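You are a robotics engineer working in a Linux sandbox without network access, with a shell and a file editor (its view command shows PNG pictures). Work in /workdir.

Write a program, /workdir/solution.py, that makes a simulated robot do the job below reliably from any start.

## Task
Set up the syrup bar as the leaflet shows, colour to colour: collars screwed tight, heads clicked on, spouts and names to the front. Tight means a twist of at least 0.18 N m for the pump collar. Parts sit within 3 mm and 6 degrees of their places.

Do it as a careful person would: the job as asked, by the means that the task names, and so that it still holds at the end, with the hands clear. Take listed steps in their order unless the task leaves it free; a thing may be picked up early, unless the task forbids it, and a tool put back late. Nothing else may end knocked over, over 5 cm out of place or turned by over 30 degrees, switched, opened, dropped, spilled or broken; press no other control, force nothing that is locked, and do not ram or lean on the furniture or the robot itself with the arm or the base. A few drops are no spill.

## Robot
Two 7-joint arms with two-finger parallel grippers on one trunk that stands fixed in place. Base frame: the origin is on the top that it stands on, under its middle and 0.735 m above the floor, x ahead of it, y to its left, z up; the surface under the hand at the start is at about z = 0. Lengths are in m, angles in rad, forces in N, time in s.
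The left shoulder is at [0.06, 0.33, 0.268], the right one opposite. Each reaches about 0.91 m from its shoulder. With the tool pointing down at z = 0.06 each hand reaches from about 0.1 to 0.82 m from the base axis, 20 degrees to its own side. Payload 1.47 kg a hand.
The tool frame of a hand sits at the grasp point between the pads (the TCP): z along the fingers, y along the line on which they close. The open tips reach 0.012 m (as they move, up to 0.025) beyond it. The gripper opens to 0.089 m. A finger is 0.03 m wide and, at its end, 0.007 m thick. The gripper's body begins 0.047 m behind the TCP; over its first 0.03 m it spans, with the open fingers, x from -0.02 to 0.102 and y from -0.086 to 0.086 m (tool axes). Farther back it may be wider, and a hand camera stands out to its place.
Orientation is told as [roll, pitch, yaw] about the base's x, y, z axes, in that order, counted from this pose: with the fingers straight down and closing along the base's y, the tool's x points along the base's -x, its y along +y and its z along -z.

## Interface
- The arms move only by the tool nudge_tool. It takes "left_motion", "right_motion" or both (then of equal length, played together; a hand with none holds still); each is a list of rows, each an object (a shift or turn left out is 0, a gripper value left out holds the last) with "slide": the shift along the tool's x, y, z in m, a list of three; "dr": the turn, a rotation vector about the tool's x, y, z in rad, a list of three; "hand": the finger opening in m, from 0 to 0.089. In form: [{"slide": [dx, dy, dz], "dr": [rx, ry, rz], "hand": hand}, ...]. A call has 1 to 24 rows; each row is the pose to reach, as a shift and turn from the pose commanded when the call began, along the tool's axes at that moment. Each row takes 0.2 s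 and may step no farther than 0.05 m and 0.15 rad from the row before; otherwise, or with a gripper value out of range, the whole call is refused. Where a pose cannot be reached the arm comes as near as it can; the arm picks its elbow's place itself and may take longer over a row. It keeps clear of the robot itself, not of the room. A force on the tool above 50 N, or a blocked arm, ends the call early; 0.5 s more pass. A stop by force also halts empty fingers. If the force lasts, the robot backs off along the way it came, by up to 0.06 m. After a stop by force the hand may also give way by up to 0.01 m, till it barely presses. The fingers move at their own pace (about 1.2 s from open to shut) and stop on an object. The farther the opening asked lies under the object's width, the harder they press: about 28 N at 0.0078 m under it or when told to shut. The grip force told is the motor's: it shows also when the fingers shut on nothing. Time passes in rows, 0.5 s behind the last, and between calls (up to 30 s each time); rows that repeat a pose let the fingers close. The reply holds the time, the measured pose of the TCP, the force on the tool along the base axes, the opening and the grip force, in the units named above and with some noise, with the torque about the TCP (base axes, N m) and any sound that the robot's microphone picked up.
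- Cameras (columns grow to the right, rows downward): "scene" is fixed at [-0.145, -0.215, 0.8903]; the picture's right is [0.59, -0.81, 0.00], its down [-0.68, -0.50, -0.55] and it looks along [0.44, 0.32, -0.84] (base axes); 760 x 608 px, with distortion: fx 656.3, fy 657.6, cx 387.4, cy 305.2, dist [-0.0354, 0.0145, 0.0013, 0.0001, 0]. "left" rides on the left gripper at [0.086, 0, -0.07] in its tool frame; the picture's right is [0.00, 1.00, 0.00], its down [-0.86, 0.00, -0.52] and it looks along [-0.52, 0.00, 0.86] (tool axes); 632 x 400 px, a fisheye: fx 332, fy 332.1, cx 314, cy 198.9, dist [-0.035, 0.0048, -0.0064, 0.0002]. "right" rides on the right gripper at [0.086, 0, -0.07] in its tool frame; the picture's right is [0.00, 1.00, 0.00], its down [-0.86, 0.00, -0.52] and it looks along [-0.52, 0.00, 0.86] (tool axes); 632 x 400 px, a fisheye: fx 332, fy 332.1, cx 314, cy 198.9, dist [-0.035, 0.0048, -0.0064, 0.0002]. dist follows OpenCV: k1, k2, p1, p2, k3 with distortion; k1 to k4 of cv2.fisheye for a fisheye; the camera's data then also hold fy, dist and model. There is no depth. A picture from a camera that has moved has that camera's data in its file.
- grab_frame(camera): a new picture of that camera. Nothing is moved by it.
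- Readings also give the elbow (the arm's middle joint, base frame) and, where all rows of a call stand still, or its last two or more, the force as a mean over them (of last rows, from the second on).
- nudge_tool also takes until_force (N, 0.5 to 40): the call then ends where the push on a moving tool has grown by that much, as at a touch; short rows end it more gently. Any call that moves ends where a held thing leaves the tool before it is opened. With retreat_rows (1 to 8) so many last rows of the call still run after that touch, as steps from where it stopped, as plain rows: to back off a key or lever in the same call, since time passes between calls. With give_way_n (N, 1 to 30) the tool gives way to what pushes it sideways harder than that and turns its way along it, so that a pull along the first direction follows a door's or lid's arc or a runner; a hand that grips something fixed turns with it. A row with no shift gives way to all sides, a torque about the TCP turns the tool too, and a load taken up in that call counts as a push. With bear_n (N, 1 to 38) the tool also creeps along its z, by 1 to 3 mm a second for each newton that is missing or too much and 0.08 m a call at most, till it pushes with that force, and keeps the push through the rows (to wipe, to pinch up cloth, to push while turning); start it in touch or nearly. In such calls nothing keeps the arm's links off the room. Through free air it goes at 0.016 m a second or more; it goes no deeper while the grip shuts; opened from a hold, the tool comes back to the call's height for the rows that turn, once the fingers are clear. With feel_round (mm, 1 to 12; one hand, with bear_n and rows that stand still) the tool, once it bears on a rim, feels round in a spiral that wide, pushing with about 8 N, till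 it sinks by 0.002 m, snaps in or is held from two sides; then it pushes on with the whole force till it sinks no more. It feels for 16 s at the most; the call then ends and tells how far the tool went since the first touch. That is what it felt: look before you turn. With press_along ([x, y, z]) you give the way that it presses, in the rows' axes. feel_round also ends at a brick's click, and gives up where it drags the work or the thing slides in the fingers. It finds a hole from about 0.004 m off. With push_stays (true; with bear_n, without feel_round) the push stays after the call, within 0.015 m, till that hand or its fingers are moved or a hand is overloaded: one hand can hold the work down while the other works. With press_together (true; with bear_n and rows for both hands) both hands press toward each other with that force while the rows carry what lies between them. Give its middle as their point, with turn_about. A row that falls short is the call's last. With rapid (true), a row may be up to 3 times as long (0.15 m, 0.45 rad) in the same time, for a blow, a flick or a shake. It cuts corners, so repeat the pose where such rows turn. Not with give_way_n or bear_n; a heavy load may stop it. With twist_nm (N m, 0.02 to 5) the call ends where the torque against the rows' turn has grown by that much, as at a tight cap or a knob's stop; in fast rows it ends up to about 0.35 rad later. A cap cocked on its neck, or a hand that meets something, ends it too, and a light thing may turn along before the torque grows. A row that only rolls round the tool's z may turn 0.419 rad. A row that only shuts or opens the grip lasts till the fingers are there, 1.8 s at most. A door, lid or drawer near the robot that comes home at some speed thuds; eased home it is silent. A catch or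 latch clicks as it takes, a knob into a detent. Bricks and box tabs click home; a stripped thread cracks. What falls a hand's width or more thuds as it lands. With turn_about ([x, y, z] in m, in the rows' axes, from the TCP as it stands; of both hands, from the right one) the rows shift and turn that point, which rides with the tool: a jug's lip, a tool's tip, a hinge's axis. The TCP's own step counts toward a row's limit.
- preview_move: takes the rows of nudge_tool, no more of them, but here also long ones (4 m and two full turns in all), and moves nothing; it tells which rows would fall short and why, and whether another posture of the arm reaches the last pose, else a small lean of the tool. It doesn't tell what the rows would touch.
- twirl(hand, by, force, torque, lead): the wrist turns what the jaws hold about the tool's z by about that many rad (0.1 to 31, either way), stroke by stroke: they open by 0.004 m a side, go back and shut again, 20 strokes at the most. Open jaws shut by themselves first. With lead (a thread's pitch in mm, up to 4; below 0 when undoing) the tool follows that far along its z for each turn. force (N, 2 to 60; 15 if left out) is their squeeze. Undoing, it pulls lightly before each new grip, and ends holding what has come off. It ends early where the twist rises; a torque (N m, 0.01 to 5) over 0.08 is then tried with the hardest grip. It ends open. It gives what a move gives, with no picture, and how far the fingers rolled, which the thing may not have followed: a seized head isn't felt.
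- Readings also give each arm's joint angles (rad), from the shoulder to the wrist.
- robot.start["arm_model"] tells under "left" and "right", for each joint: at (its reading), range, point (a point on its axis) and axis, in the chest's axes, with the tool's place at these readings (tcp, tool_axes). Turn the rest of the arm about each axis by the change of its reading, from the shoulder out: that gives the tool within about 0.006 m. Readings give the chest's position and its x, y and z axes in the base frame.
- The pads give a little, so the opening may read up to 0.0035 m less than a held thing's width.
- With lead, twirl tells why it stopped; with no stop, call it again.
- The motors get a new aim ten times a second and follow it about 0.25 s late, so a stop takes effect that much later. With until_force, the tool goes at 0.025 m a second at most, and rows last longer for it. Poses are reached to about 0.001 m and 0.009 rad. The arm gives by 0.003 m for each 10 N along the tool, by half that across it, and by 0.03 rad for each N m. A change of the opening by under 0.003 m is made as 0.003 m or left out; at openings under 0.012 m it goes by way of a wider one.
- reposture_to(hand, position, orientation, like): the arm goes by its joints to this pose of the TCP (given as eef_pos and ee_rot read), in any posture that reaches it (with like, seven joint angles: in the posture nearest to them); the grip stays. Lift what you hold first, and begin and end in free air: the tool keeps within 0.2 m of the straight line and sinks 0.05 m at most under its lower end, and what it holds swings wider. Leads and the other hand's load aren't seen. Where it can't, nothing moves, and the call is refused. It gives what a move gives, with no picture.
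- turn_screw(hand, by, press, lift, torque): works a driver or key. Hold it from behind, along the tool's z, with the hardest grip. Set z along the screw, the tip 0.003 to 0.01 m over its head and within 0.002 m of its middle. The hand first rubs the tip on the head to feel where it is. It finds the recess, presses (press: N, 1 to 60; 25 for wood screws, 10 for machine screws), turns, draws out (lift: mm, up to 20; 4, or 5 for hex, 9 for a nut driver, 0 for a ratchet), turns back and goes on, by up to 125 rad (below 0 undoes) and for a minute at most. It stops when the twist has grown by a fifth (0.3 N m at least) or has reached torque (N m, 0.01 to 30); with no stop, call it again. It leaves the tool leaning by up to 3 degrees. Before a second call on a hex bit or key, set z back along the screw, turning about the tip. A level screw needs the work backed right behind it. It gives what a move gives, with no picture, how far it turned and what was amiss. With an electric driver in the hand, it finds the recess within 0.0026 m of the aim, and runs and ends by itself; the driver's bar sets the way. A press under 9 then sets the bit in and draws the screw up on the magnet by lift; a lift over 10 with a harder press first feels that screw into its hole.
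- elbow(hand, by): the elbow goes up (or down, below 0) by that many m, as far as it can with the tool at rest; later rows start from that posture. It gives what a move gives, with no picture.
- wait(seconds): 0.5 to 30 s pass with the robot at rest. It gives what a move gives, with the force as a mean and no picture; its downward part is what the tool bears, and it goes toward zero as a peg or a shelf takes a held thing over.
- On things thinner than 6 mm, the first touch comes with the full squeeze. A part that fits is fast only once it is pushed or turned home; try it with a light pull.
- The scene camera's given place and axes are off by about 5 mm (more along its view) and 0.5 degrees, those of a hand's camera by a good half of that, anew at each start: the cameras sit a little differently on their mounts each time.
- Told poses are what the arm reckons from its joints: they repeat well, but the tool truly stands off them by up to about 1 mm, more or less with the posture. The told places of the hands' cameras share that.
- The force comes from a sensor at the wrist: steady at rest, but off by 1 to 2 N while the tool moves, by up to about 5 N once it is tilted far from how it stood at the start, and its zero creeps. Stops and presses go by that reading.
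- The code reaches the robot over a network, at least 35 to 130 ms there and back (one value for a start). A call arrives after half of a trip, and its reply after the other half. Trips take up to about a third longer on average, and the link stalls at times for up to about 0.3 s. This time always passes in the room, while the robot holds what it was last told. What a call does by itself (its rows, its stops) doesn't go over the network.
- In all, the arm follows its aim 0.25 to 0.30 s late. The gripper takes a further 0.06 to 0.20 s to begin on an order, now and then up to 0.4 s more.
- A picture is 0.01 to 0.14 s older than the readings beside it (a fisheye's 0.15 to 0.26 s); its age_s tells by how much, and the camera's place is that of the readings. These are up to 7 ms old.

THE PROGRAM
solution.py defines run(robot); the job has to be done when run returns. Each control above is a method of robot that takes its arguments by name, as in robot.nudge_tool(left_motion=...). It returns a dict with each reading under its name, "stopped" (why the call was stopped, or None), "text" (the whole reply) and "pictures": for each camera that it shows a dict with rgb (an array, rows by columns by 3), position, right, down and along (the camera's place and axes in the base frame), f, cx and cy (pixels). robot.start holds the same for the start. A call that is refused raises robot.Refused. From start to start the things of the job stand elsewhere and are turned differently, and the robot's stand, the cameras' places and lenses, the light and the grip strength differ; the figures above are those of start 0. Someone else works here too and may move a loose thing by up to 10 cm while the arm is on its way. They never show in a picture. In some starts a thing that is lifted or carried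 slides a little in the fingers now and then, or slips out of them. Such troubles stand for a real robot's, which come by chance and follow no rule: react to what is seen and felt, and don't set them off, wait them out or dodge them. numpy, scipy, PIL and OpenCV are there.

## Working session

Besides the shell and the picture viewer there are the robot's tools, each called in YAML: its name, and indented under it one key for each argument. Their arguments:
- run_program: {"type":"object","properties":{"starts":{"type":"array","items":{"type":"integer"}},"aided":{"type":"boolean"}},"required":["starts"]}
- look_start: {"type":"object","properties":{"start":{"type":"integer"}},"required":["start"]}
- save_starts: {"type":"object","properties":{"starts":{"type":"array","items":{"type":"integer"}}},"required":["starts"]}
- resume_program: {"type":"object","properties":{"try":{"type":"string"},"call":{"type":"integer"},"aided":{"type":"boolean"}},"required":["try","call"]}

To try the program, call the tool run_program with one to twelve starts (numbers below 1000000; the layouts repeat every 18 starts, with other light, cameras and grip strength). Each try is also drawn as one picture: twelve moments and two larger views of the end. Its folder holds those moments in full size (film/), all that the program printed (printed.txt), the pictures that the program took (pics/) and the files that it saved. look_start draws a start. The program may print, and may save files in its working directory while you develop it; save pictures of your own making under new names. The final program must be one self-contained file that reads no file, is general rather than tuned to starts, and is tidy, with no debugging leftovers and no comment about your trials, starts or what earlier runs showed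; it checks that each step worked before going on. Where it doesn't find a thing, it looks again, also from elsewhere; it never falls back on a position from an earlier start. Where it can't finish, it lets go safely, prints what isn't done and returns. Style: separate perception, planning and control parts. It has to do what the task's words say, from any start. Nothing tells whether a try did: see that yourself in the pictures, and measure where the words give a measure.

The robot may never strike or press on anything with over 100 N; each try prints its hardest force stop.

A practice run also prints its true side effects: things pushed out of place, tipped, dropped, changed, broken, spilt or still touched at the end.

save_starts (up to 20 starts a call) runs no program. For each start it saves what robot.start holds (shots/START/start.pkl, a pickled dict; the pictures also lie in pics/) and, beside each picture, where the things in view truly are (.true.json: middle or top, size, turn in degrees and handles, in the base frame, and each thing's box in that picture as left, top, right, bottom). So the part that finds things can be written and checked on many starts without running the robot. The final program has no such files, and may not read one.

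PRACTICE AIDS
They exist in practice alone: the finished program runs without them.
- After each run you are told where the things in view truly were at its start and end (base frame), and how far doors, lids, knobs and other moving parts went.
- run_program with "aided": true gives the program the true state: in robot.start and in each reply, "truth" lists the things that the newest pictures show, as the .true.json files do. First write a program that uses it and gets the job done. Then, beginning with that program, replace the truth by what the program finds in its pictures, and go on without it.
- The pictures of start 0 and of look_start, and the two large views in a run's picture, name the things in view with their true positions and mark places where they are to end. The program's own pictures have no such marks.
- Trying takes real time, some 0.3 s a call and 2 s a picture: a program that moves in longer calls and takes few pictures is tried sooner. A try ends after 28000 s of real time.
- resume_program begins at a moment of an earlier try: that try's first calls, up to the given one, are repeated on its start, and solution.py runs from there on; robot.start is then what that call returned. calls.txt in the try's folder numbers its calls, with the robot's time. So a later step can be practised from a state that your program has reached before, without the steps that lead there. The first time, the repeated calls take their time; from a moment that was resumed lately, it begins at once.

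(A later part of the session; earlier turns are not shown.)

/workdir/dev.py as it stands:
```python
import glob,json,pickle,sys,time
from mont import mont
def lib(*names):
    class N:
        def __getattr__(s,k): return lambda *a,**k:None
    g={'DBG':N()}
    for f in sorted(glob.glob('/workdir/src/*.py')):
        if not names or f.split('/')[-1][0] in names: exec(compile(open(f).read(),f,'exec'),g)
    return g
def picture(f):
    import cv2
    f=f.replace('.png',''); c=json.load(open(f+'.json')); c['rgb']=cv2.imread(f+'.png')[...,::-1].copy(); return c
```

```bash
cd /workdir && cat src/fa_rescue.py src/g_control.py
```

```text
# ======================================================================================
# Planning: taking up a fallen part and righting it from hand to hand
# ======================================================================================

PASS_PRICE = 3.0
STAND_OFF = 0.11        # from this far back a hand comes to a part that the other holds
MEETING_PLACES = [pose_of(at, (pitch, 0, yaw)) @ pose_of(turn=(0, roll + 0.1, 0))
                  for at in ((0.28, 0, 0.36), (0.34, 0, 0.42))
                  for pitch, yaw, roll in itertools.product((0, -0.5, 0.5), (0, -0.5, 0.5), ROUND)]


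def hand_balls(grip, grasp):
    """Balls in a part's frame that cover a hand as it closes on it, with room to spare round its body."""
    wrist = [(0, 0, z, 0.046) for z in (-0.17, -0.21)]
    body = np.vstack([LINK_BALLS[LINK_BALLS[:, 0] == TOOL, 1:], wrist]) + [0, 0, 0, 0.012]
    balls = np.vstack([body, finger_balls(grip.width), finger_balls(grip.opening)])
    return np.column_stack([carry(grasp, balls[:, :3]), balls[:, 3]])


@functools.cache
def rescue_grasps(kind):
    """Grips, tool poses in the part's frame, prices and hand balls of all ways to hold a fallen part."""
    grips, grasps, prices = zip(*[(grip, grasp, min(price, 1 + 0.2 * price))
                                  for grip in RESCUES[kind] for grasp, price in grasps_of(grip)])
    return grips, grasps, np.array(prices), np.array(list(map(hand_balls, grips, grasps)))


def leaves_room(hand, kind):
    """For which of the rescue grasps a hand that holds the part leaves room."""
    others = rescue_grasps(kind)[3]
    return gaps_between(others[..., :3], others[..., 3], hand).min(1) > 0.0005


@functools.cache
def possible_passes(kind):
    return np.array([leaves_room(hand, kind) for hand in rescue_grasps(kind)[3]])


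def prices_to_seat(kind, seat, things):
    """For each side and rescue grasp, the price of all the rest of the way to the seat."""
    grips, grasps, handiness, _ = rescue_grasps(kind)
    fitting = np.array([bool(grip.fits) for grip in grips])
    offers = [(k, fit) for k in np.flatnonzero(fitting) for fit in grips[k].fits]
    prices = {side: np.full(len(grips), np.inf) for side in SIDES}
    for way in reversed(reaches([seat @ flat_pose(0, 0, fit) @ grasps[k] for k, fit in offers],
                                things, finger_balls(GRIPS[kind].opening))):
        prices[way.side][offers[way.choice][0]] = 2 * way.price + handiness[offers[way.choice][0]]
    for side in SIDES * 3:
        onward = np.where(possible_passes(kind), prices[other(side)], np.inf).min(1)
        prices[side] = np.where(fitting, prices[side], onward + PASS_PRICE + handiness)
    return prices


def plan_rescue(part, seat, things, now):
    """The best way to take up a part, however it lies, so that it can be passed on to its seat; or None."""
    things, offers = [each for each in things if each is not part], []
    grips, grasps, _, _ = rescue_grasps(part.kind)
    onward = prices_to_seat(part.kind, seat, things)
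    for k, (grip, grasp) in enumerate(zip(grips, grasps)):
        tool = part.pose @ grasp
        if tool[2, 2] < -0.55 and abs(tool[2, 1]) < 0.3 and lowest_fingertip(tool, grip.width) > -0.0012:
            offers += [Transfer(way.price + onward[way.side][k] + 5 * abs(tool[2, 1]), part, grip, grasp, way)
                       for way in reaches([tool], things, finger_balls(grip.opening), [load_balls(part, inverse(grasp))])]
    return next((offer for offer in sorted(offers, key=lambda offer: offer.price) if np.isfinite(offer.price)
                 and has_room(offer.pick, things, finger_balls(offer.grip.opening), now)), None)


class Meeting(NamedTuple):
    price: float
    grip: Grip              # of the hand that takes the part
    grasp: np.ndarray
    postures: dict          # for each side, from the part back to the stand-off


def plan_meeting(grasps, things):
    """The price and both arms' postures for holding a part in the air with these grasps, one for each side."""
    between = unit(grasps['right'][:3, 2] - grasps['left'][:3, 2])
    facing = pose_of(turn=Rotation.align_vectors([(0, 1, 0)], [between])[0].as_matrix())
    prices, postures, fingers = 0.0, {}, finger_balls(WIDE_OPEN)
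    for side in SIDES:
        tools = np.array([[place @ facing @ shifted(grasps[side], -grasps['left'][:3, 3]) @ pose_of((0, 0, -back))
                           for back in np.linspace(0, STAND_OFF, 3)] for place in MEETING_PLACES])
        postures[side], price = Space(side, things, fingers).rate(tools)
        prices = prices + price + 1.5 * ramp(tools[:, 0, 2, :3] @ CAMERA_AXIS, -0.6, 0.6) + 2 * ramp(tools[:, 0, 2, 2], 0, 0.5)
    for k in np.argsort(prices)[:np.isfinite(prices).sum()]:
        left, right = (np.column_stack(arm_balls(side, postures[side][k, 0]))[LINK_BALLS[:, 0] < TOOL] for side in SIDES)
        if gaps_between(left[:, :3], left[:, 3], right).min() > 0.04:
            return prices[k], {side: postures[side][k] for side in SIDES}
    return np.inf, None


def plan_pass(part, grip, in_hand, seat, things, side):
    """The meeting at which the other hand takes over a held part, or None."""
    grips, grasps, _, _ = rescue_grasps(part.kind)
    onward = np.where(leaves_room(hand_balls(grip, inverse(in_hand)), part.kind),
                      prices_to_seat(part.kind, seat, things)[other(side)], np.inf)
    best = Meeting(np.inf, None, None, None)
    for k in np.argsort(onward)[:6]:
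        price, postures = plan_meeting({side: inverse(in_hand), other(side): grasps[k]}, things)
        if price + onward[k] < best.price:
            best = Meeting(price + onward[k], grips[k], grasps[k], postures)
    return best if best.grip else None


def plan_set_down(part, in_hand, gap, things, side):
    """The postures and the tool pose with which a held part meets a free spot of the table, or None."""
    riding = finger_balls(gap) + load_balls(part, in_hand)
    tools = [tool_down(x, y, 0, yaw, upright_lean(in_hand))
             for x, y, yaw in itertools.product((0.2, 0.3, 0.4), np.arange(-0.3, 0.55, 0.1), SQUARE)]
    tools = [raised(tool, headroom(tool, riding) - OVER_ALL) for tool in tools]
    ways = reaches(tools, things, riding + [(0, 0, 0.02, 0.06)], sides=[side])
    return (ways[0].postures, tools[ways[0].choice]) if ways else None


# ======================================================================================
# Control: the moves of one arm, and pictures
# ======================================================================================

class Trouble(Exception):
    """A step did not go as it should."""


class Arm:
    """One arm with its latest readings, its camera's mount and what it holds."""

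    def __init__(self, robot, side):
        self.robot, self.side = robot, side
        self.mount = np.eye(4)      # the camera's true pose in the frame of its told pose
        self.hold = None
        self.read(robot.start)

    def read(self, reply):
        position, angles, self.joints, self.force, self.gap = (
            np.array(reply[f'{self.side}_{name}'], float)
            for name in ('eef_pos', 'ee_rot', 'joint angles', 'wrist_force', 'finger_gap'))
        self.pose = pose_of(position, Rotation.from_euler('xyz', angles).as_matrix() @ TOOL_DOWN)
        DBG.reply(reply)  #D
        return reply

    def call(self, control, **arguments):
        try:
            return self.read(control(**arguments))
        except self.robot.Refused as refusal:
            raise Trouble(f'a move of the {self.side} arm was refused: {refusal}') from refusal

    def nudge(self, rows, **options):
        return self.call(self.robot.nudge_tool, **{f'{self.side}_motion': rows}, **options)

    def move(self, target, step=0.03, **options):
        """Goes straight to a tool pose; returns why it stopped early, if it did."""
        change = inverse(self.pose) @ target
        slide, turn = change[:3, 3], turn_of(change)
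        count = int(min(max(length(slide) / step, length(turn) / min(10 * step, 0.1)) + 1, 24))
        return self.nudge([{'slide': (share * slide).tolist(), 'dr': (share * turn).tolist()}
                           for share in np.arange(1, count + 1) / count], **options)['stopped']

    def go(self, target, **options):
        """A move that has to arrive."""
        stopped = self.move(target, **options)
        if stopped or apart(self.pose, target) > 0.008:
            raise Trouble(f'the {self.side} hand did not get through: {stopped or "out of reach"}')

    def push(self, shift):
        """Shifts the commanded pose along the base axes, whatever the tool bears on; returns the reply."""
        count = int(length(shift) / 0.02 + 1)
        return self.nudge([{'slide': (share * shift @ self.pose[:3, :3]).tolist()}
                           for share in np.arange(1, count + 1) / count])

    def grip(self, opening):
        self.nudge([{'hand': float(opening)}])

    def reposture(self, posture):
        """Goes to a posture by the joints; tells whether the robot took the order."""
        tool = tool_at(self.side, posture)
        angles = Rotation.from_matrix(tool[:3, :3] @ TOOL_DOWN).as_euler('xyz')
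        try:
            reply = self.read(self.robot.reposture_to(
                hand=self.side, position=tool[:3, 3].tolist(), orientation=angles.tolist(), like=posture.tolist()))
        except self.robot.Refused:
            DBG.say('REFUSED', self.side, self.joints, posture.round(2))  #D
            return False
        if reply['stopped']:
            raise Trouble(f'the {self.side} arm was stopped: {reply["stopped"]}')
        return True

    def follow(self, postures):
        """Passes through postures. Where the robot finds no way by itself, the tool is led part of it."""
        for posture in postures:
            for between in np.linspace(self.joints, posture, 5)[1:]:
                if self.reposture(posture):
                    break
                self.go(tool_at(self.side, between))

    def twirl(self, **options):
        return self.call(self.robot.twirl, hand=self.side, **options)

    def rest(self):
        """Stands still for a moment; returns the mean force on the tool."""
        self.call(self.robot.wait, seconds=0.5)
        return self.force

    def riding(self):
        """Balls that cover the fingers and what they hold."""
        return finger_balls(self.gap) + (load_balls(self.hold.part, self.hold.in_hand) if self.hold else [])

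    def still_holds(self):
        """The held part still stops the fingers, if only with a thinner place."""
        return self.gap > self.hold.grip.squeeze + 0.002

    def is_low(self):
        return headroom(self.pose, self.riding()) > 0.004

    def rise(self):
        if self.is_low():
            self.go(raised(self.pose, headroom(self.pose, self.riding())))

    def release(self, thing):
        self.grip((self.hold.grip if self.hold else GRIPS[thing.kind]).opening)
        self.hold = None
        self.go(raised(self.pose, 0.03), step=0.01)


class Hold:
    """A part in a hand."""

    def __init__(self, part, grip, in_hand, way_back=None):
        self.part, self.grip, self.in_hand, self.way_back = part, grip, in_hand, way_back
        self.agreement = 0.83       # how well the hand's camera should show it while it has not slipped
        self.in_doubt = False
        self.misses = 0

    def pads(self):
        """The pose between the pads, in the tool's frame, with y on the closing line and z along the part."""
        along = (self.in_hand @ pose_of(turn=self.grip.end))[:3, 2]
        return pose_of(self.grip.pad, (0, np.arctan2(along[0], along[2]), 0))


def view_from(picture, camera, arms):
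    """A view from a picture that was taken with the arms as they stand."""
    solids = body_solids({side: arm.joints for side, arm in arms.items()},
                         {side: arm.gap for side, arm in arms.items()}, camera)
    DBG.picture(picture, camera, arms)  #D
    if camera not in arms:
        return View(picture, np.eye(4), solids)
    arm = arms[camera]
    fingertips = Thing('fingertips', pose=arm.pose) if arm.gap > WIDE_OPEN - 0.001 else None
    return View(picture, arm.mount, solids, fingertips)
```

```bash
cd /workdir && cat src/h_hands.py
```

```text
# ======================================================================================
# Control: both arms getting about, looking and handling things
# ======================================================================================

# Where the hands look round from: side, the tool's x, y, z, and the direction from it to its camera.
LOOKOUTS = (('left', 0.36, 0.2, 0.4, 0.0), ('right', 0.36, -0.2, 0.4, 0.0), ('left', 0.3, 0.25, 0.38, -1.6),
            ('left', 0.33, 0.33, 0.36, -2.1), ('left', 0.36, 0.45, 0.38, 0.3), ('left', 0.24, 0.42, 0.36, 1.6),
            ('left', 0.3, 0.1, 0.28, -0.6), ('right', 0.3, -0.25, 0.36, -1.3), ('right', 0.25, -0.1, 0.3, 2.8),
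            ('right', 0.3, 0.05, 0.36, 1.4), ('right', 0.33, 0.05, 0.28, 0.2))
# Tries at a seat: mm towards the hand's camera, mm along the closing line, degrees of yaw.
AIMS = np.array([(0, 0, 0), (0, 0, 0), (0.9, 0, 0), (-0.9, 0, 0), (0, 0.8, 1.2), (0, -0.8, -1.2), (1.8, 0, 0),
                 (-1.8, 0, 0), (0, 0.8, -2.4), (0, -0.8, 2.4)]) * [0.001, 0.001, np.pi / 180]
GUARD = 9               # N; ends a move that should touch nothing
BOTTLE_WEIGHT = 1.2     # N, at the least
CADDY_RELIEF = 11       # N taken off the caddy's weight to slide it; it is too heavy to be lifted
TWIST = 0.25            # N m; the task asks for 0.18
THREAD_PITCH = 3        # mm


class Hands:
    """The two arms at work in a scene, which they keep up to date."""

    def __init__(self, robot, scene):
        self.robot, self.scene = robot, scene
        self.arms = {side: Arm(robot, side) for side in SIDES}
        self.errand = None      # the side and the tool pose that the last travel was for

    # ---- getting about

    def now(self):
        return {side: arm.joints for side, arm in self.arms.items()}

    def busy(self):
        return next((arm for arm in self.arms.values() if arm.hold), None)

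    def travel(self, arm, postures):
        """Goes to the last of the postures, with the other arm clear of all of them."""
        self.errand = arm.side, tool_at(arm.side, postures[0])
        for each in self.arms.values():
            each.rise()
        paths = plan_travel(arm.side, postures, self.scene.things, arm.riding(), self.now())
        if paths is None:
            raise Trouble(f'the {arm.side} arm has no clear way')
        self.arms[other(arm.side)].follow(paths[0])
        arm.follow(paths[1])

    def recover(self):
        """Brings the hands up, holding nothing but a part that is still on its way."""
        if self.errand:
            self.scene.snags.append(Thing('snag', *self.errand))
        for arm in self.arms.values():
            arm.rest()
            if arm.hold and arm.hold.part.pose is not None:
                arm.hold = None
            elif arm.hold and not arm.still_holds():
                self.scene.upset.add(arm.hold.part)
                arm.hold = None
            if not arm.hold and arm.is_low():
                arm.grip(min(arm.gap + 0.015, WIDE_OPEN))
            arm.rise()

    # ---- looking

    def look(self, arm):
        arm.rest()
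        reply = self.robot.grab_frame(camera=arm.side)
        DBG.reply(reply)  #D
        return view_from(reply['pictures'][arm.side], arm.side, self.arms)

    def look_from(self, side, x, y, z, bearing, lean=0.0):
        """The view from a high place, in a list that is empty if the hand can't go there."""
        arm, things = self.arms[side], self.scene.things
        for each in self.arms.values():
            each.rise()
        postures, price = Space(side, things, arm.riding()).rate([[tool_down(x, y, z, bearing + np.pi, lean)]])
        if np.isinf(price[0]) or not plan_travel(side, postures[0], things, arm.riding(), self.now()):
            return []
        self.travel(arm, postures[0])
        return [self.look(arm)]

    def survey(self):
        scene = self.scene
        views = [view_from(picture, camera, self.arms) for camera, picture in self.robot.start['pictures'].items()]
        scene.find_room(views)
        for arm in self.arms.values():
            arm.go(raised(arm.pose, max(0.36 - arm.pose[2, 3], 0.01)))
        for lookout in LOOKOUTS:
            views += self.look_from(*lookout)
            scene.find_room(views)
        views = [view for view in views if view.fisheye]
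        scene.survey(views, [arm.mount for arm in self.arms.values()])
        scene.find_room(views)
        DBG.survey(self)  #D

    def look_round(self, part, spot):
        """Close views of a spot from three sides, from high enough to clear the part that may be there."""
        things, fingers, views = self.scene.things, finger_balls(WIDE_OPEN), []
        low = spot[2] + 0.06 + np.ptp(part.corners, axis=0).max() / 2
        places = list(itertools.product((0, 0.06, 0.14), (0, 0.06), (0, -0.5, 0.5)))
        for bearing in np.pi + np.array([-2.1, 0, 2.1]):
            tools = [tool_down(*spot[:2], low + up, bearing + turn + np.pi) @ pose_of((back, 0, 0))
                     for up, back, turn in places]
            ways = sorted(reaches(tools, things, fingers), key=lambda way: way.price + 0.1 * way.choice)
            way = next((way for way in ways if has_room(way, things, fingers, self.now())), None)
            if way:
                arm = self.arms[way.side]
                self.travel(arm, way.postures)
                arm.grip(WIDE_OPEN)
                arm.go(tools[way.choice], step=0.02, until_force=GUARD)
                views.append(self.look(arm))
        return views

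    def search(self):
        """Looks round until nothing is missing, beginning where it was last seen."""
        scene, views = self.scene, []
        held = [arm.hold.part for arm in self.arms.values() if arm.hold]
        lost = [thing for thing in scene.missing() if thing not in held]
        near = next((scene.last_seen[thing][:2, 3] for thing in lost if thing in scene.last_seen), np.zeros(2))
        for lookout in sorted(LOOKOUTS, key=lambda lookout: length(lookout[1:3] - near)):
            if not lost:
                return
            views += self.look_from(*lookout)
            for thing in lost if len(views) > 1 else ():
                if thing not in scene.upset:
                    scene.find(thing, views, RECOGNISED + 0.15 * (len(views) < 5))
                    DBG.found(thing)  #D
            lost = [thing for thing in lost if thing.pose is None]
        if lost and not held:
            self.search_fallen(views)

    def search_fallen(self, views):
        """Takes a close look at the spots where the views show the colours of missing parts."""
        scene = self.scene
        scene.lose(*scene.gone([thing for thing in scene.loose if thing.pose is not None], views))
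        for part in scene.missing() if scene.caddy.pose is not None else ():
            for spot in scene.landing_spots(part, views):
                DBG.say('spot', part, spot.round(3), round(part.score, 2))  #D
                scene.recognise(part, spot, self.look_round(part, spot))
                DBG.found(part)  #D
                if part.pose is not None:
                    scene.upset.add(part)
                    break

    def inspect(self, arm, body, views):
        """Adds a view, and refits what the hand holds and the things that it is about to meet."""
        scene, hold, view = self.scene, arm.hold, self.look(arm)
        views.append(view)
        if hold:
            if not arm.still_holds():
                raise Trouble(f'the {hold.part} has left the fingers')
            if scene.track_held(hold, arm.pose, view) < 0.7 * hold.agreement:
                hold.in_doubt = True
                raise Trouble(f'the {hold.part} seems to have slipped in the fingers')
        near = [thing for thing in scene.loose if thing.pose is not None and thing not in body
                and not scene.is_seated(thing) and length((thing.pose - arm.pose)[:2, 3]) < 0.25]
        lost = scene.gone(near, [view]) + ([] if not body or scene.refit(body, views) else body)
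        if lost:
            scene.lose(*lost)
            raise Trouble('not where it was: ' + names(lost))

    def show(self, arm):
        """Holds a part out for the other hand's camera, to see from two sides how it lies in the fingers."""
        hold, helper, towards = arm.hold, self.arms[other(arm.side)], MIRROR[arm.side]
        helper.grip(WIDE_OPEN)
        self.look_from(arm.side, 0.28, -0.08 * towards, 0.38, 0.7 * towards, upright_lean(hold.in_hand))
        views = self.look_from(helper.side, 0.28, 0.11 * towards, 0.38, np.pi / 2 * towards, -0.6) + [self.look(arm)]
        self.locate(arm, views)
        hold.agreement = min(self.scene.track_held(hold, arm.pose, views[-1]), 0.85 * hold.agreement)
        hold.in_doubt = False

    def locate(self, arm, views):
        if not arm.still_holds() or not self.scene.locate_held(arm.hold, arm.pose, views):
            arm.hold.misses += 1
            raise Trouble(f'the {arm.hold.part} is not seen in the fingers')

    # ---- handling

    def take(self, transfer, beside=()):
        """Closes a hand on a thing, looking at it, and at the things beside it, again on the way down."""
        thing, grip, grasp = transfer.thing, transfer.grip, transfer.grasp
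        arm, views = self.arms[transfer.pick.side], []
        body = [thing, *beside] if thing in self.scene.loose else []
        if abs(arm.gap - grip.opening) > 0.003:
            arm.rise()
            arm.grip(grip.opening)
        self.travel(arm, transfer.pick.postures)
        sunk = carry(thing.pose, thing.corners)[:, 2].max() - (thing.pose @ grasp)[2, 3] + fingertip(grip.opening)
        for height, step, force in ((sunk + 0.015, 0.02, GUARD), (0, 0.003, 5)):
            self.inspect(arm, body, views)
            if not reaches([thing.pose @ grasp], self.scene.others(thing), finger_balls(grip.opening), sides=[arm.side]):
                raise Trouble(f'there is no room for the hand at the {thing}')
            arm.go(raised(thing.pose @ grasp, height), step=step, until_force=force)
        self.inspect(arm, body, views)
        if apart(arm.pose, thing.pose @ grasp) > 0.004:
            raise Trouble(f'the {thing} is not between the fingers')
        arm.grip(grip.squeeze)
        DBG.note('took', thing, arm)  #D
        if abs(arm.gap - grip.width) > 0.003:
            raise Trouble(f'the fingers did not close on the {thing}')
        return arm

    def pick(self, transfer):
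        part, arm = transfer.thing, self.take(transfer)
        in_hand = gripped(part.kind, inverse(arm.pose) @ part.pose, transfer.grasp)
        arm.hold = Hold(part, transfer.grip, in_hand, (transfer.pick.postures, arm.pose))
        self.scene.lose(part)
        arm.go(raised(arm.pose, 0.03), step=0.006)
        arm.rise()
        DBG.picked(arm)  #D
        return arm

    def pass_on(self, giver):
        """Hands a part to the other hand, which takes it by another end; returns that arm."""
        scene, hold, part, taker = self.scene, giver.hold, giver.hold.part, self.arms[other(giver.side)]
        meeting = plan_pass(part, hold.grip, hold.in_hand, scene.seat(part), scene.things, giver.side)
        if meeting is None:
            hold.misses += 1
            raise Trouble(f'the other hand cannot take the {part} as it is held')
        taker.rise()
        taker.grip(meeting.grip.opening)
        self.travel(giver, meeting.postures[giver.side][:1])
        space = Space(taker.side, scene.things, taker.riding(), giver.joints, giver.riding())
        path = space.path(taker.joints, meeting.postures[taker.side][-1])
        if path is None:
            raise Trouble(f'the {taker.side} arm has no clear way')
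        taker.follow(path)
        empty, opening = taker, meeting.grip.opening
        try:
            self.close_in(giver, taker, meeting)
            taker.hold, giver.hold = Hold(part, meeting.grip, inverse(taker.pose) @ giver.pose @ hold.in_hand), None
            taker.hold.in_doubt = True
            empty, opening = giver, hold.grip.opening
        finally:
            empty.grip(opening)
            empty.move(empty.pose @ pose_of((0, 0, -STAND_OFF)), step=0.008)
        return taker

    def close_in(self, giver, taker, meeting):
        """Brings the fingers of one hand round the part in the other, and shuts them."""
        hold, views = giver.hold, [self.look(giver)]
        for back, step in ((0.045, 0.015), (0, 0.003)):
            views.append(self.look(taker))
            self.locate(giver, views)
            goal = giver.pose @ hold.in_hand @ meeting.grasp
            ours, theirs = hand_balls(meeting.grip, meeting.grasp), hand_balls(hold.grip, inverse(hold.in_hand))
            if length(turn_of(inverse(goal) @ taker.pose)) > 0.5 or gaps_between(ours[:, :3], ours[:, 3], theirs).min() < -0.001:
                raise Trouble(f'the {hold.part} lies otherwise in the fingers than it seemed')
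            taker.go(goal @ pose_of((0, 0, -back)), step=step, until_force=6)
        taker.grip(meeting.grip.squeeze)
        DBG.note('passed', hold.part, taker)  #D
        if abs(taker.gap - meeting.grip.width) > 0.003:
            hold.misses += 1
            raise Trouble(f'the other hand did not close on the {hold.part}')

    def put_back(self, arm):
        """Sets the held part down where this hand took it from, or else on a free spot."""
        hold = arm.hold
        way = hold.way_back or plan_set_down(hold.part, hold.in_hand, arm.gap, self.scene.things, arm.side)
        if way is None:
            raise Trouble(f'there is no room to set the {hold.part} down')
        postures, tool = way
        self.travel(arm, postures)
        arm.go(raised(tool, arm.pose[2, 3] - tool[2, 3]))
        if not arm.move(raised(tool, 0.025), step=0.01, until_force=5):
            arm.move(raised(tool, -0.02), step=0.002, until_force=4)
        arm.release(hold.part)

    def put(self, arm):
        """Sets the held part on its seat, and keeps hold of it."""
        scene, hold, part, views = self.scene, arm.hold, arm.hold.part, []
        grip, supports = GRIPS[part.kind], scene.supports(part)
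        if hold.in_doubt:
            self.show(arm)
        way = plan_put(part, hold.in_hand, scene.seat(part), scene.things, arm.side, self.now())
        if way is None:
            hold.misses += 1
            raise Trouble(f'the {part} cannot be brought to its place as it is held')

        def aim_at(forward=0, sideways=0, yaw=0):
            tool = scene.seat(part) @ flat_pose(0, 0, grip.fits[way.choice] + yaw) @ inverse(hold.in_hand)
            return shifted(tool, level_axes(tool)[:, :2] @ (forward, sideways))

        self.travel(arm, way.postures)
        self.inspect(arm, supports, views)
        arm.go(raised(aim_at(), grip.entry + 0.008), step=0.02, until_force=GUARD)
        for offset in AIMS[:None if hold.misses else 4]:
            self.inspect(arm, supports, views[:1])
            if self.lower(arm, aim_at(*offset)):
                part.pose = raised(scene.seat(part) @ flat_pose(0, 0, grip.fits[way.choice]), grip.proud)
                return
        hold.misses, hold.in_doubt = hold.misses + 1, True
        raise Trouble(f'the {part} does not go in')

    def lower(self, arm, aim):
        """One try at a seat; tells whether the held part went in. If not, the hand is above the seat again."""
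        part, borne = arm.hold.part, arm.force[2]
        grip = GRIPS[part.kind]
        arm.go(raised(aim, grip.entry + 0.004), step=0.002)
        DBG.note('over', part, arm)  #D
        stopped = grip.entry > 0.04 and arm.move(raised(aim, 0.03), step=0.004, until_force=grip.force)
        stopped = stopped or arm.move(raised(aim, -0.005 - 0.0006 * grip.force), step=0.0015, until_force=grip.force)
        DBG.note(f'down {(arm.pose - aim)[2, 3] * 1000:.1f} {bool(stopped)}', part, arm)  #D
        if not arm.still_holds():
            raise Trouble(f'the {part} has left the fingers')
        reached = arm.pose
        if stopped and reached[2, 3] - aim[2, 3] < grip.proud + grip.spare:
            return True
        arm.go(raised(reached, aim[2, 3] + grip.entry + 0.008 - reached[2, 3]), step=0.01)
        if part.kind in ('pump', 'collar', 'head') and borne - arm.rest()[2] > BOTTLE_WEIGHT:
            DBG.note('STUCK', part, arm)  #D
            arm.move(reached, step=0.002, until_force=grip.force)       # it is on, and has lifted the bottle
            return True
        return False

    def drag(self, transfer, goal):
        """Takes hold of a thing and slides or turns it to the goal without lifting it."""
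        scene, thing = self.scene, transfer.thing
        self.travel(self.arms[transfer.pick.side], np.vstack([transfer.put.postures, transfer.pick.postures]))
        start, arm = thing.pose, self.take(transfer)
        scene.homes.setdefault(thing, thing.pose)
        in_hand = inverse(arm.pose) @ thing.pose
        feel = {'bear_n': CADDY_RELIEF, 'press_along': [0, 0, -1]} if thing is scene.caddy else {'until_force': 15}
        arm.move(shifted(goal, (thing.pose - start)[:3, 3]) @ inverse(in_hand), step=0.003, **feel)
        moved = arm.pose @ in_hand
        thing.pose = flat_pose(*moved[:2, 3], yaw_of(moved), start[2, 3])
        DBG.note(f'dragged {goal[:2, 3].round(3)} {np.degrees(yaw_of(goal)):.0f}', thing, arm)  #D
        arm.release(thing)
        return arm

    def tighten(self, collar, arm):
        """Screws a collar down, with the hand that holds it if that holds it well and can turn there."""
        scene = self.scene
        if arm and (apart(arm.pose @ arm.hold.in_hand, collar.pose) > 0.004
                    or not can_twirl(arm.side, arm.joints, scene.others(collar), self.now()[other(arm.side)])):
            arm.release(collar)
            arm = None
        if arm is None:
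            transfer = plan_twirl(collar, scene.things, self.now())
            if transfer is None:
                raise Trouble(f'no hand can turn the {collar}')
            arm = self.take(transfer, scene.supports(collar))
        reply = arm.twirl(by=20, force=20, torque=TWIST, lead=THREAD_PITCH)
        DBG.note(f'twirl {reply["stopped"]} {reply.get("fingers rolled")} {reply.get("heard")}', collar, arm)  #D
        arm.release(collar)
        if 'torque asked' not in str(reply['stopped']):
            raise Trouble(f'the {collar} did not come tight')
        collar.pose = scene.seat(collar)
        return arm

    def click(self, head):
        """Presses a head home with the shut fingertips."""
        way, home = plan_press(self.scene.seat(head), self.scene.others(head), self.now())
        if way is None:
            raise Trouble(f'no hand can press the {head}')
        arm = self.arms[way.side]
        arm.rise()
        arm.grip(0)
        self.travel(arm, way.postures)
        arm.go(raised(home, 0.016), step=0.01, until_force=GUARD)
        idle = arm.rest()
        arm.move(home, step=0.0015, until_force=4)
        pushed, clicked = np.zeros(3), False
        while not clicked and (arm.force - idle)[2] < 42 and pushed[2] > -0.06:
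            step = 0.0002 * (arm.force - idle) * [1, 1, 0] - (0.003 if (arm.force - idle)[2] < 15 else 0.0012) * UP
            reply, above = arm.push(step), arm.pose[2, 3] - home[2, 3]
            pushed += step
            clicked = 'snap' in str(reply.get('heard')) or abs(above) < 0.001 and (arm.force - idle)[2] > 30
            DBG.note(f'press {above * 1000:.1f} {reply.get("heard")}', head, arm, clicked)  #D
            if reply['stopped'] or above < -0.004:
                break
        arm.push(0.012 * UP - pushed)
        arm.grip(0.07)
        if not clicked:
            raise Trouble(f'the {head} did not click')
        head.pose = self.scene.seat(head)
        return arm
```

```bash
cd /workdir && cat src/i_job.py; cat mock.py; cat mall.sh; cat e19.py; cat exp1.py
```

```text
# ======================================================================================
# The job
# ======================================================================================

PLACE_TOLERANCE, SPOUT_TOLERANCE = 0.003, np.radians(4)
MOST_TROUBLES = 40


class Job:
    """The leaflet's steps, each checked and tried again where it went wrong."""

    def __init__(self, robot):
        self.scene = Scene()
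        self.hands = Hands(robot, self.scene)
        self.done, self.clicked, self.troubles = set(), set(), 0

    def pending(self, kinds=KINDS):
        return [part for kind in kinds for part in self.scene.parts[kind].values()
                if part not in self.done or not self.scene.is_seated(part)]

    def persist(self, step, *arguments, tries=12):
        """Does a step, after each trouble anew; tells whether it was done."""
        self.scene.snags.clear()
        for _ in range(tries):
            try:
                step(*arguments)
                DBG.snap(self)  #D
                return True
            except Trouble as trouble:
                print(f'Trouble: {trouble}')
                DBG.trouble(self)  #D
                self.troubles += 1
                if self.troubles > MOST_TROUBLES:
                    raise
            with contextlib.suppress(Trouble):
                self.hands.recover()
        return False

    def verify(self, part, view, proud=0.0):
        """Checks that the view shows a part in its place."""
        scene = self.scene
        believed = part.pose
        if not scene.refit([part], [view], ON_ITS_SEAT):
            scene.lose(part)
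            raise Trouble(f'the {part} is not seen in its place')
        error = inverse(raised(scene.seat(part), proud)) @ part.pose
        DBG.say(f'verify {(error[:3, 3] * 1000).round(1)} {np.degrees(wrap(yaw_of(error), np.pi / 2)):.1f}', part)  #D
        part.pose = pose_of(believed[:3, 3], part.pose[:3, :3])
        if part.kind == 'bottle':
            scene.refit([part], [view])
        if part.kind == 'head' and abs(yaw_of(error)) > SPOUT_TOLERANCE:
            raise Trouble(f'the spout of the {part} is not to the front')
        if length(error[:3, 3]) > PLACE_TOLERANCE + proud:
            raise Trouble(f'the {part} does not sit well')

    def fit_head(self, head, arm):
        """Lets go of a head on its stem, or else turns its spout to the front; then clicks it on."""
        scene, hands = self.scene, self.hands
        if arm:
            arm.release(head)
        else:
            goal = pose_of(head.pose[:3, 3], scene.seat(head)[:3, :3])
            transfer = plan_transfer(head, goal, scene.things, hands.now())
            if transfer is None:
                raise Trouble(f'no hand can turn the {head}')
            arm = hands.drag(transfer, goal)
        if head not in self.clicked:
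            self.verify(head, hands.look(arm), GRIPS['head'].proud)
            arm = hands.click(head)
            self.clicked.add(head)
        return arm

    def fetch(self, parts):
        """Picks up one of the parts: one that has fallen, or else the handiest."""
        scene, hands = self.scene, self.hands
        found = [part for part in parts if part.pose is not None]
        fallen = [part for part in found if tilt_of(part.pose) > 0.1]
        for plan, group in ((plan_rescue, fallen), (plan_transfer, set(found) - set(fallen)), (plan_rescue, found)):
            transfers = [plan(part, scene.seat(part), scene.things, hands.now()) for part in found if part in group]
            if any(transfers):
                transfer = min(filter(None, transfers), key=lambda each: (each.thing not in scene.upset, each.price))
                self.done.discard(transfer.thing)
                self.clicked.discard(transfer.thing)
                return hands.pick(transfer)
        scene.lose(*parts)
        raise Trouble('out of sight or reach: ' + names(parts))

    def advance(self, kinds):
        """Brings the next part to its place and fastens it."""
        scene, hands = self.scene, self.hands
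        arm = hands.busy()
        if arm and arm.hold.misses >= (5 if arm.hold.part.kind in scene.stands else 2):
            hands.put_back(arm)
        hands.search()
        if not any(map(scene.is_seated, scene.loose)):
            self.shift(plan_caddy_slide)
        arm, pending = hands.busy(), self.pending(kinds)
        if not pending:
            return
        parts = [part for part in pending if part.kind == pending[0].kind]
        if scene.caddy.pose is None or arm and arm.hold.part not in parts:
            if arm:
                hands.put_back(arm)
            raise Trouble('the work so far is not as it was')
        seated = [part for part in parts if scene.is_seated(part) and part.kind in ('collar', 'head')]
        if not arm and not seated:
            arm = self.fetch(parts)
        part = arm.hold.part if arm else seated[0]
        while arm and not arm.hold.grip.fits:
            arm = hands.pass_on(arm)
        if arm:
            hands.put(arm)
        if part.kind == 'collar':
            arm = hands.tighten(part, arm)
        elif part.kind == 'head':
            arm = self.fit_head(part, arm)
        else:
            arm.release(part)
        self.verify(part, hands.look(arm))
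        self.done.add(part)

    def assemble(self, kinds):
        while self.pending(kinds):
            if not self.persist(self.advance, kinds):
                raise Trouble('the next part could not be fitted')

    def shift(self, plan):
        """Slides the caddy or the rack for as long as plan(scene, postures) asks for it."""
        scene, hands = self.scene, self.hands
        for _ in range(3):
            slide = plan(scene, hands.now())
            if not slide:
                return
            if hands.busy():
                hands.put_back(hands.busy())
            else:
                hands.drag(*slide)
                if slide[0].thing is scene.caddy:
                    scene.lose(scene.caddy)
            hands.search()

    def look_over(self):
        """Looks at the whole bar; what is amiss becomes pending again."""
        scene, views = self.scene, []
        x, y, _ = carry(scene.caddy.pose, (0, -0.04, 0))
        for turn, side in itertools.product((0, 0.6, -0.6, 1.4, -1.4, np.pi), SIDES):
            views = views or self.hands.look_from(side, x, y, 0.29, yaw_of(scene.caddy.pose) - np.pi / 2 + turn)
        for view in views:
            scene.lose(*scene.gone([part for part in self.done if part.pose is not None], [view]))
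            for head in filter(scene.is_seated, scene.parts['head'].values()):
                scene.refit([head], [view])
                if abs(yaw_of(inverse(scene.caddy.pose) @ head.pose)) > 1.2 * SPOUT_TOLERANCE:
                    self.done.discard(head)

    def work(self):
        DBG.resume(self)  #D
        self.persist(self.hands.survey, tries=3)
        self.assemble(KINDS[:-1])
        self.persist(self.shift, plan_rack_slide, tries=3)
        try:
            self.assemble(KINDS)
            self.persist(self.look_over, tries=2)
            self.assemble(KINDS)
        finally:
            self.let_go()
            if not self.persist(self.shift, plan_rack_return, tries=3):
                print('Not done: the rack is not back in its place')

    def let_go(self):
        """Ends with the hands empty and clear of everything."""
        for _ in range(3):
            with contextlib.suppress(Trouble):
                self.hands.recover()
                if not self.hands.busy():
                    return
                self.hands.put_back(self.hands.busy())


def run(robot):
    job = Job(robot)
    DBG.job = job  #D
    try:
        job.work()
    except Trouble as trouble:
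        print(f'Giving up: {trouble}')
    job.let_go()
    print('Not done: ' + names(job.pending()) if job.pending() else 'The syrup bar is set up.')
    DBG.end()  #D
"""kinematic mock with perfect perception: python3 mock.py LAYOUT..."""
from dv import *
from truth import truth
G=Scene.find.__globals__; ROOM=pickle.load(open('room.pkl','rb'))
class Mock:
    class Refused(Exception): pass
    def __init__(s,n):
        d=pickle.load(open(f'shots/{n}/start.pkl','rb')); s.q={h:np.array(d[h+'_joint angles']) for h in SIDES}; s.gap={h:.0888 for h in SIDES}; s.F={h:np.zeros(3) for h in SIDES}
        s.t=0; s.calls=0; s.looks=0; s.start=s.reply(); s.start['pictures']={}; s.warn=[]; s.prices=[]
    def reply(s,stopped=None,**k):
        r=dict(stopped=stopped,time=s.t,**k); s.calls+=1
        for h in SIDES:
            T=tool_at(h,s.q[h]); r.update({h+'_eef_pos':T[:3,3],h+'_ee_rot':Rotation.from_matrix(T[:3,:3]@TOOL_DOWN).as_euler('xyz'),h+'_joint angles':s.q[h],h+'_wrist_force':s.F[h],h+'_finger_gap':s.gap[h]})
        return r
    def wait(s,seconds): s.t+=seconds; return s.reply()
    def reposture_to(s,hand,position,orientation,like): s.t+=1+1.5*np.abs(s.q[hand]-like).max(); s.q[hand]=np.array(like); return s.reply()
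    def twirl(s,hand,**k): s.t+=35; s.gap[hand]=.045; return s.reply('the twist at the wrist rose to the torque asked for')
    def nudge_tool(s,left_motion=None,right_motion=None,until_force=None,**k):
        h='left' if left_motion else 'right'; rows=left_motion or right_motion; T=tool_at(h,s.q[h]); arm=s.job.hands.arms[h]; stopped=None; extra={}
        assert 1<=len(rows)<=24
        P=np.array([[0]*6]+[list(r.get('slide',[0]*3))+list(r.get('dr',[0]*3)) for r in rows]); D=np.diff(P,axis=0)
        assert length(D[:,:3]).max()<=.05 and length(D[:,3:]).max()<=.15
        E=T@pose_of(P[-1,:3],P[-1,3:]); s.F[h]=np.zeros(3)
        if arm.hold:
            seat=s.job.scene.seat(arm.hold.part); e=(E@arm.hold.in_hand-seat)[:3,3]; fl={'collar':.006,'head':.006}.get(arm.hold.part.kind,0)
            if length(e[:2])<.003 and e[2]<fl and until_force: E=raised(E,fl-e[2]); stopped='force as much as was asked'
        if s.gap[h]<.001:
            for t in s.job.scene.parts['head'].values():
                e=(E-t.pose)[:3,3] if t.pose is not None else np.ones(3)
                d=HEAD_TOP+.025-e[2]
                if length(e[:2])<.005 and d>0 and E[2,3]<T[2,3]:
                    if until_force: E=raised(E,d); stopped='force'
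                    else: s.F[h]=UP*30; extra={'heard':'snap'}
        s.t+=.5+max(.2*len(rows),apart(E,T)/.025 if until_force else 0)
        if apart(E,T)>1e-6:
            q,ok=postures_for(h,[E]); q=q[0]; q[6]=s.q[h][6]+wrap(q[6]-s.q[h][6])
            if not ok[0] and s.calls>3: s.warn.append(f'IK@{s.calls}')
            s.q[h]=q
        if 'hand' in rows[-1]:
            g=rows[-1]['hand']; s.t+=1
            for t in s.job.scene.things:
                if t.pose is not None and t.kind in GRIPS and length(carry(t.pose,GRIPS[t.kind].pinch)-carry(E,GRIPS[t.kind].pad))<.008 and s.gap[h]>GRIPS[t.kind].width-.001 and (t.kind not in('pump','bottle') or t not in s.job.done): g=max(g,GRIPS[t.kind].width)
            s.gap[h]=g
        return s.reply(stopped,**extra)
def survey(j):
    S=j.scene; T=[from_truth(t) for t in truth(j.robot.n)]; cols=list(COLOURS)
    for t in T: (S.caddy if t.kind=='caddy' else S.parts[t.kind][t.colour or cols.pop()]).pose=t.pose
    S.place_stand('pump'); S.place_stand('card'); S.leaflet.pose=ROOM[j.robot.n][0]
    for w,p in zip(S.walls.values(),ROOM[j.robot.n][1:]): w.pose=p
    for h,a in j.arms.items(): a.follow([high_posture(h,0,.3,.4)])
def look(j,arm): j.robot.looks+=1; arm.rest(); return None
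Hands.survey=survey; Hands.look=look
Scene.refit=lambda *a,**k:True; Scene.gone=lambda *a,**k:[]; Scene.track_held=lambda s,l,ih,*a:(ih,1); Scene.locate_held=lambda s,l,ih,*a:ih; Scene.find=lambda s,t,*a:setattr(t,'pose',s.last_seen[t])
drag=Hands.drag
def drag2(s,tr,goal,*a,**k): print(s.robot.n,'drag',tr.thing,round(apart(goal,tr.thing.pose),3),round(yaw_of(inverse(goal)@tr.thing.pose),2)); return drag(s,tr,goal,*a,**k)
Hands.drag=drag2
pick=Hands.pick
def pick2(s,tr): s.robot.prices.append(f'{tr.thing.kind[:2]}{tr.pick.side[0].upper()}{tr.price:.1f}'); return pick(s,tr)
Hands.pick=pick2
try: exec(open('mockx.py').read())
except FileNotFoundError: pass
for n in map(int,sys.argv[1:]):
    r=Mock(n); j=Job(r); r.n=n; r.job=j; t0=time.process_time(); G['Job']=lambda robot:j
    G['run'](r); print(n,'done',len(j.done),'time %.0f calls %d looks %d cpu %.0f'%(r.t,r.calls,r.looks,time.process_time()-t0),r.warn[:4],' '.join(p for p in r.prices if float(p[3:])>1.5),flush=True)
cd /workdir; export OMP_NUM_THREADS=1 OPENBLAS_NUM_THREADS=1; (python3 mock.py 0 1 2 3 4 5 6 7 8 > /tmp/a.txt 2>&1 &  python3 mock.py 9 10 11 12 13 14 15 16 17 > /tmp/b.txt 2>&1; wait); cat /tmp/a.txt /tmp/b.txt | grep -v "is set up" | uniq -c
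def toss(arm, rng, target):
    """opens the fingers on the way, as a slip-out would"""
    g=GRIPS[arm.hold.part.kind]; R=arm.pose[:3,:3]
    if rng.random()<.3:
        arm.go(raised(arm.pose,-rng.uniform(0,.12)*(arm.hold.part.kind!='pump')))
        v=UP*.025; w=rng.normal(size=3)*.03
    else:
        v=unit((target-arm.pose[:3,3])*np.array([1,1,0]))*rng.uniform(.005,.03)+UP*.008; w=unit(rng.normal(size=3))*rng.uniform(0,.11)
    rows=[{'slide':((k*v)@R).tolist(),'dr':(k*w).tolist(),**({'hand':g.opening} if k>=3 else {})} for k in range(1,6)]
    arm.nudge(rows); arm.hold=None; arm.rest()
DBG.STOP=22; _did=set()
def _picked(arm):
    S=DBG.job.scene; p=arm.hold.part; c=S.caddy.pose
    if not (-1.8<yaw_of(c)<.35 and c[1,3]>.08) or p.colour!='green' or p in _did: return
    _did.add(p); tool=arm.hold.way_back[1]; g=GRIPS[p.kind]; d=dict(bottle=.015,pump=.023,collar=.01,head=.01,card=.008)[p.kind]
    arm.move(raised(tool,.02),step=.01); arm.move(tool,step=.003); arm.grip(g.opening); arm.move(raised(tool,d)); arm.grip(g.squeeze)
    arm.go(raised(arm.pose,.03),step=.006); arm.rise(); DBG.say('INJECT',p,d,arm.gap)
DBG.picked=_picked
```

```bash
cd /workdir && cat rs.py; cat e20.py; cat lg; cat dv.py; cat ed.py; ls runs | tail -30; du -sh runs; df -h /workdir
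```

```text
"""feasibility of rescues on the fallen parts of run 026"""
from dv import *
import time
def cases(starts=(9,10,11,12,13,14)):
    for s in starts:
        R=runviews(f'026_start{s}'); first=next(r for r in R if r['things'] and r['things'][1][2] is not None and r['n']>10)
        final=pickle.load(open(max(glob.glob(f'runs/026_start{s}/snap*'),key=lambda f:float(f.split('snap')[1][:-4])),'rb'))['poses']
        for i in range(1,16):
            if final[i] is None or tilt_of(final[i])<.1: continue
            S=Scene()
            for t,u in zip(S.things,first['things']): t.pose=u[2]
            p=S.things[i]; p.pose=final[i]
            for t in S.loose[1:]:
                if KINDS.index(t.kind)<KINDS.index(p.kind): t.pose=seat_of(t.kind,t.colour,S.caddy.pose)
            yield s,S,p
NOW={h:high_posture(h,.8,.3,.42) for h in SIDES}
def desc(kind,grip,grasp): return f"g{RESCUES[kind].index(grip)}/{np.degrees(np.arccos(-(inverse(pose_of(turn=grip.end))@grasp)[2,2])):.0f}"
if __name__=='__main__':
  for s,S,p in cases():
    if sys.argv[1:] and p.kind not in sys.argv[1:]: continue
    t0=time.time(); T=plan_rescue(p,S.seat(p),S.things,NOW); out=f'{s} {p} tilt {np.degrees(tilt_of(p.pose)):.0f} {(p.pose[:3,3]*1000).round()}'
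    if T:
        out+=f' {T.price:.1f}: {T.pick.side[0]} {desc(p.kind,T.grip,T.grasp)} {T.pick.price:.1f}'; side,grip,g=T.pick.side,T.grip,T.grasp; p.pose=None
        for _ in range(4):
            if grip.fits: break
            M=plan_pass(p,grip,inverse(g),S.seat(p),S.things,side)
            if not M: out+=' NOPASS'; break
            side,grip,g=other(side),M.grip,M.grasp; out+=f' > {side[0]} {desc(p.kind,grip,g)} {M.price:.1f}'
    else: out+=' NONE '+str({h:round(float(v.min()),1) for h,v in prices_to_seat(p.kind,S.seat(p),S.others(p)).items()})
    print(out,f'{time.time()-t0:.0f}s',flush=True)
def run(robot):
    job=Job(robot); DBG.job=job; H=job.hands; S=job.scene
    rng=np.random.default_rng(int(robot.start['pictures']['left']['rgb'].sum()))
    H.survey()
    for kinds in (('card','card','head','head','pump','pump','bottle'),('collar','collar')):
      for kind in kinds:
        try:
            T=[plan_transfer(p,seat_of(kind,p.colour,S.caddy.pose) if kind!='card' else p.pose,S.things,H.now()) for p in S.parts[kind].values() if p.pose is not None]
            T=min(filter(None,T),key=lambda t:t.price+rng.random(),default=None)
            if T is None: continue
            arm=H.pick(T); toss(arm,rng,S.caddy.pose[:3,3]); DBG.say('TOSSED',T.thing,arm.pose[:3,3].round(3)); S.upset.add(T.thing)
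        except Trouble as e:
            DBG.say('TROUBLE',e)
            with contextlib.suppress(Trouble): H.recover()
      DBG.say('LOOKOUTS')
      job.persist(H.search,tries=2)
#!/bin/bash
# lg RUN [from] [to] : condensed log
sed -n "${2:-1},${3:-9999}p" /workdir/runs/$1*/log.txt | sed 's/ q \[.*//; s/  */ /g; s/<run_path>.Trouble: //' | cut -c1-170
from dev import *
import numpy as np, cv2, os
globals().update(lib())
def finger_scene(pic,gap):
    if pic['model']!='fisheye': return []
    v=View(pic,np.eye(4),[]); c=np.sqrt(1-.5155**2)
    cam=pose_of((.086,0,-.07),np.column_stack([[0,1,0],[-c,0,-.5155],[-.5155,0,c]]))
    T=v.told@inverse(cam); return [(s,T) for s in finger_solids(gap)]
def mk(f,mount=None,gap=.089):
    p=picture(f); v=View(p,np.eye(4) if mount is None else mount,finger_scene(p,gap)); v.name=f.split('/')[-1]; v.raw=p['rgb']; return v
def draw(view,things,scale=3,box=None,reach=3,others=(),fingers=False,gamma=.75):
    im=np.clip(255*(view.raw[...,::-1]/255.)**gamma,0,255).astype(np.uint8); im=cv2.resize(im,None,fx=scale,fy=scale,interpolation=cv2.INTER_CUBIC)
    allp=[]
    for t in things:
        sc=Obstacles(view.robot_solids+[p for o in list(things)+list(others) if o is not t for p in o.placed()])
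        o=Outline(t,t.pose,view,sc)
        if not len(o.points): continue
        d,w=o.edges(reach); allp.append(o.pixels)
        for p,n,di,wi in zip(o.pixels,o.normals,d,w):
            a=((p+.5)*scale-.5); cv2.circle(im,tuple((a*8).astype(int)),8,(255,255,0),-1,cv2.LINE_AA,3)
            if wi>.2: b=((p+di*n+.5)*scale-.5); cv2.circle(im,tuple((b*8).astype(int)),8,(255,0,255),-1,cv2.LINE_AA,3)
    if fingers:
        for s,T in view.robot_solids:
            P,_=Outline.trace(carry(T,s.corners),view.pose[:3,3],.005,8); cv2.polylines(im,[((view.project(P)+.5)*scale).astype(np.int32)],True,(0,255,0),1)
    if box:
        c=np.vstack(allp).mean(0)*scale if allp else (0,0); x=int(np.clip(c[0]-box/2,0,im.shape[1]-box)); y=int(np.clip(c[1]-box/2,0,im.shape[0]-box)); im=im[y:y+box,x:x+box]
    im=im[::-1,::-1].copy() if view.fisheye else im.copy()
    cv2.putText(im,getattr(view,'name',''),(4,14),0,.45,(255,255,255),1); return im
def from_truth(t):
    n=t['name']; col=n.split()[0] if n.split()[0] in COLOURS else None
    kind={'bottle':'bottle','pump':'pump','collar':'collar','head':'head','card':'card','caddy':'caddy'}[n.split()[-1]]
    a=np.radians(t['yaw']); c=np.array(t['centre']); z=t['foot_top_z'][0]+(0.108 if kind=='pump' else 0)
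    T=flat_pose(c[0],c[1],a,z)
    if kind=='head': T=T@pose_of((0,.016,0))
    return Thing(kind,col,T)
np.set_printoptions(precision=2,suppress=True,linewidth=200)
def resid(things,views,allt):
    for t in things:
        R=[]
        for v in views:
            o=Outline(t,t.pose,v,scenery_for(t,v,allt))
            if len(o.points)>8:
                d,w=o.edges(2); R.append(np.c_[d,w])
        if R:
            R=np.vstack(R); w=R[:,1]; print(f'  {str(t):14s} n {len(R):5d} clear {w.mean():.2f} mean {np.average(R[:,0],weights=w+1e-9):+.2f} rms {np.sqrt(np.average(R[:,0]**2,weights=w+1e-9)):.2f}',end=' '); print((t.pose[:3,3]-t.p0[:3,3])*1000,round(np.degrees(wrap(yaw_of(t.pose)-yaw_of(t.p0))),1))
def mshow(m): print('mount',m[:3,3]*1000,np.degrees(turn_of(m)))
def racks(T):
    out=[]
    for kind,k2 in (('pump','rack'),('card','holder')):
        P=np.array([t.pose[:2,3] for t in T if t.kind==kind])
        if len(P)<3: continue
        d=np.linalg.svd(P-P.mean(0))[2][0]; out.append(Thing(k2,None,flat_pose(*P.mean(0),np.arctan2(d[1],d[0]))))
    return out
def startviews(s,cams=('scene','left','right')):
    d=pickle.load(open(f'shots/{s}/start.pkl','rb')); V=[]
    for c in cams:
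        v=View(d['pictures'][c],np.eye(4),body_solids({h:d[h+'_joint angles'] for h in SIDES},{h:d[h+'_finger_gap'] for h in SIDES},c)); v.name=f'{s} {c}'; v.raw=d['pictures'][c]['rgb']; V.append(v)
    return V
class A_:
    pass
def logviews(d,mounts=None):
    mounts=mounts or {h:np.eye(4) for h in SIDES}; V=[]
    for i,(c,p,q,g,T) in enumerate(pickle.load(open(d+'/log.pkl','rb'))):
        v=View(p,mounts.get(c,np.eye(4)),body_solids(q,g,c),Thing('fingertips',pose=T[c]) if c in SIDES and g[c]>.088 else None); v.name=f'{i} {c}'; v.raw=p['rgb']; v.cam=c; v.tools=T; v.q=q; v.gaps=g; V.append(v)
    return V,mounts
def runviews(d):
    """views of a debug run: each with .things (believed before the look), .load, .tools"""
    out=[]
    for name in sorted(glob.glob(glob.glob(f'runs/{d}*')[0]+'/views*.pkl')):
        f=open(name,'rb')
        while True:
            try: r=pickle.load(f)
            except EOFError: break
            out.append(r)
    return out
def rv(r):
    p=dict(r['pic']); p['rgb']=cv2.imdecode(p['rgb'],1); c=r['cam']
    v=View(p,r['mounts'].get(c,np.eye(4)).copy(),body_solids(r['q'],r['gaps'],c),Thing('fingertips',pose=r['tools'][c]) if c in SIDES and r['gaps'][c]>.088 else None); v.name=f"p{r['n']} {c}"; v.raw=p['rgb']; v.cam=c
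    v.tool=r['tools'].get(c); v.things=[Thing(k,col,P) for k,col,P in r['things']]; v.load=r['load'].get(c); v.r=r
    return v
def thing(v,kind,col=None): return next(t for t in v.things if t.kind==kind and t.colour==col)
def sub(f,a,b,n=1):
    import glob; f=glob.glob(f'src/{f}_*')[0] if len(f)==1 else f
    s=open(f).read(); assert s.count(a)==n,(f,a,s.count(a)); open(f,'w').write(s.replace(a,b))
def between(f,a,b,new):
    import glob; f=glob.glob(f'src/{f}_*')[0] if len(f)==1 else f
    s=open(f).read(); assert s.count(a)==1,(f,a,s.count(a)); i=s.index(a); j=s.index(b,i+1) if b else len(s); open(f,'w').write(s[:i]+new+s[j:])
022_start149
022_start151
022_start158
023_start121
023_start131
023_start151
023_start162
023_start165
023_start168
023_start169
023_start170
023_start174
023_start176
023_start177
023_start179
024_start0
025_start1
025_start2
025_start3
025_start4
025_start5
025_start6
025_start7
025_start8
026_start10
026_start11
026_start12
026_start13
026_start14
026_start9
3.4G	runs
Filesystem      Size  Used Avail Use% Mounted on
/dev/vda        252G  5.0G   77G   7% /
```

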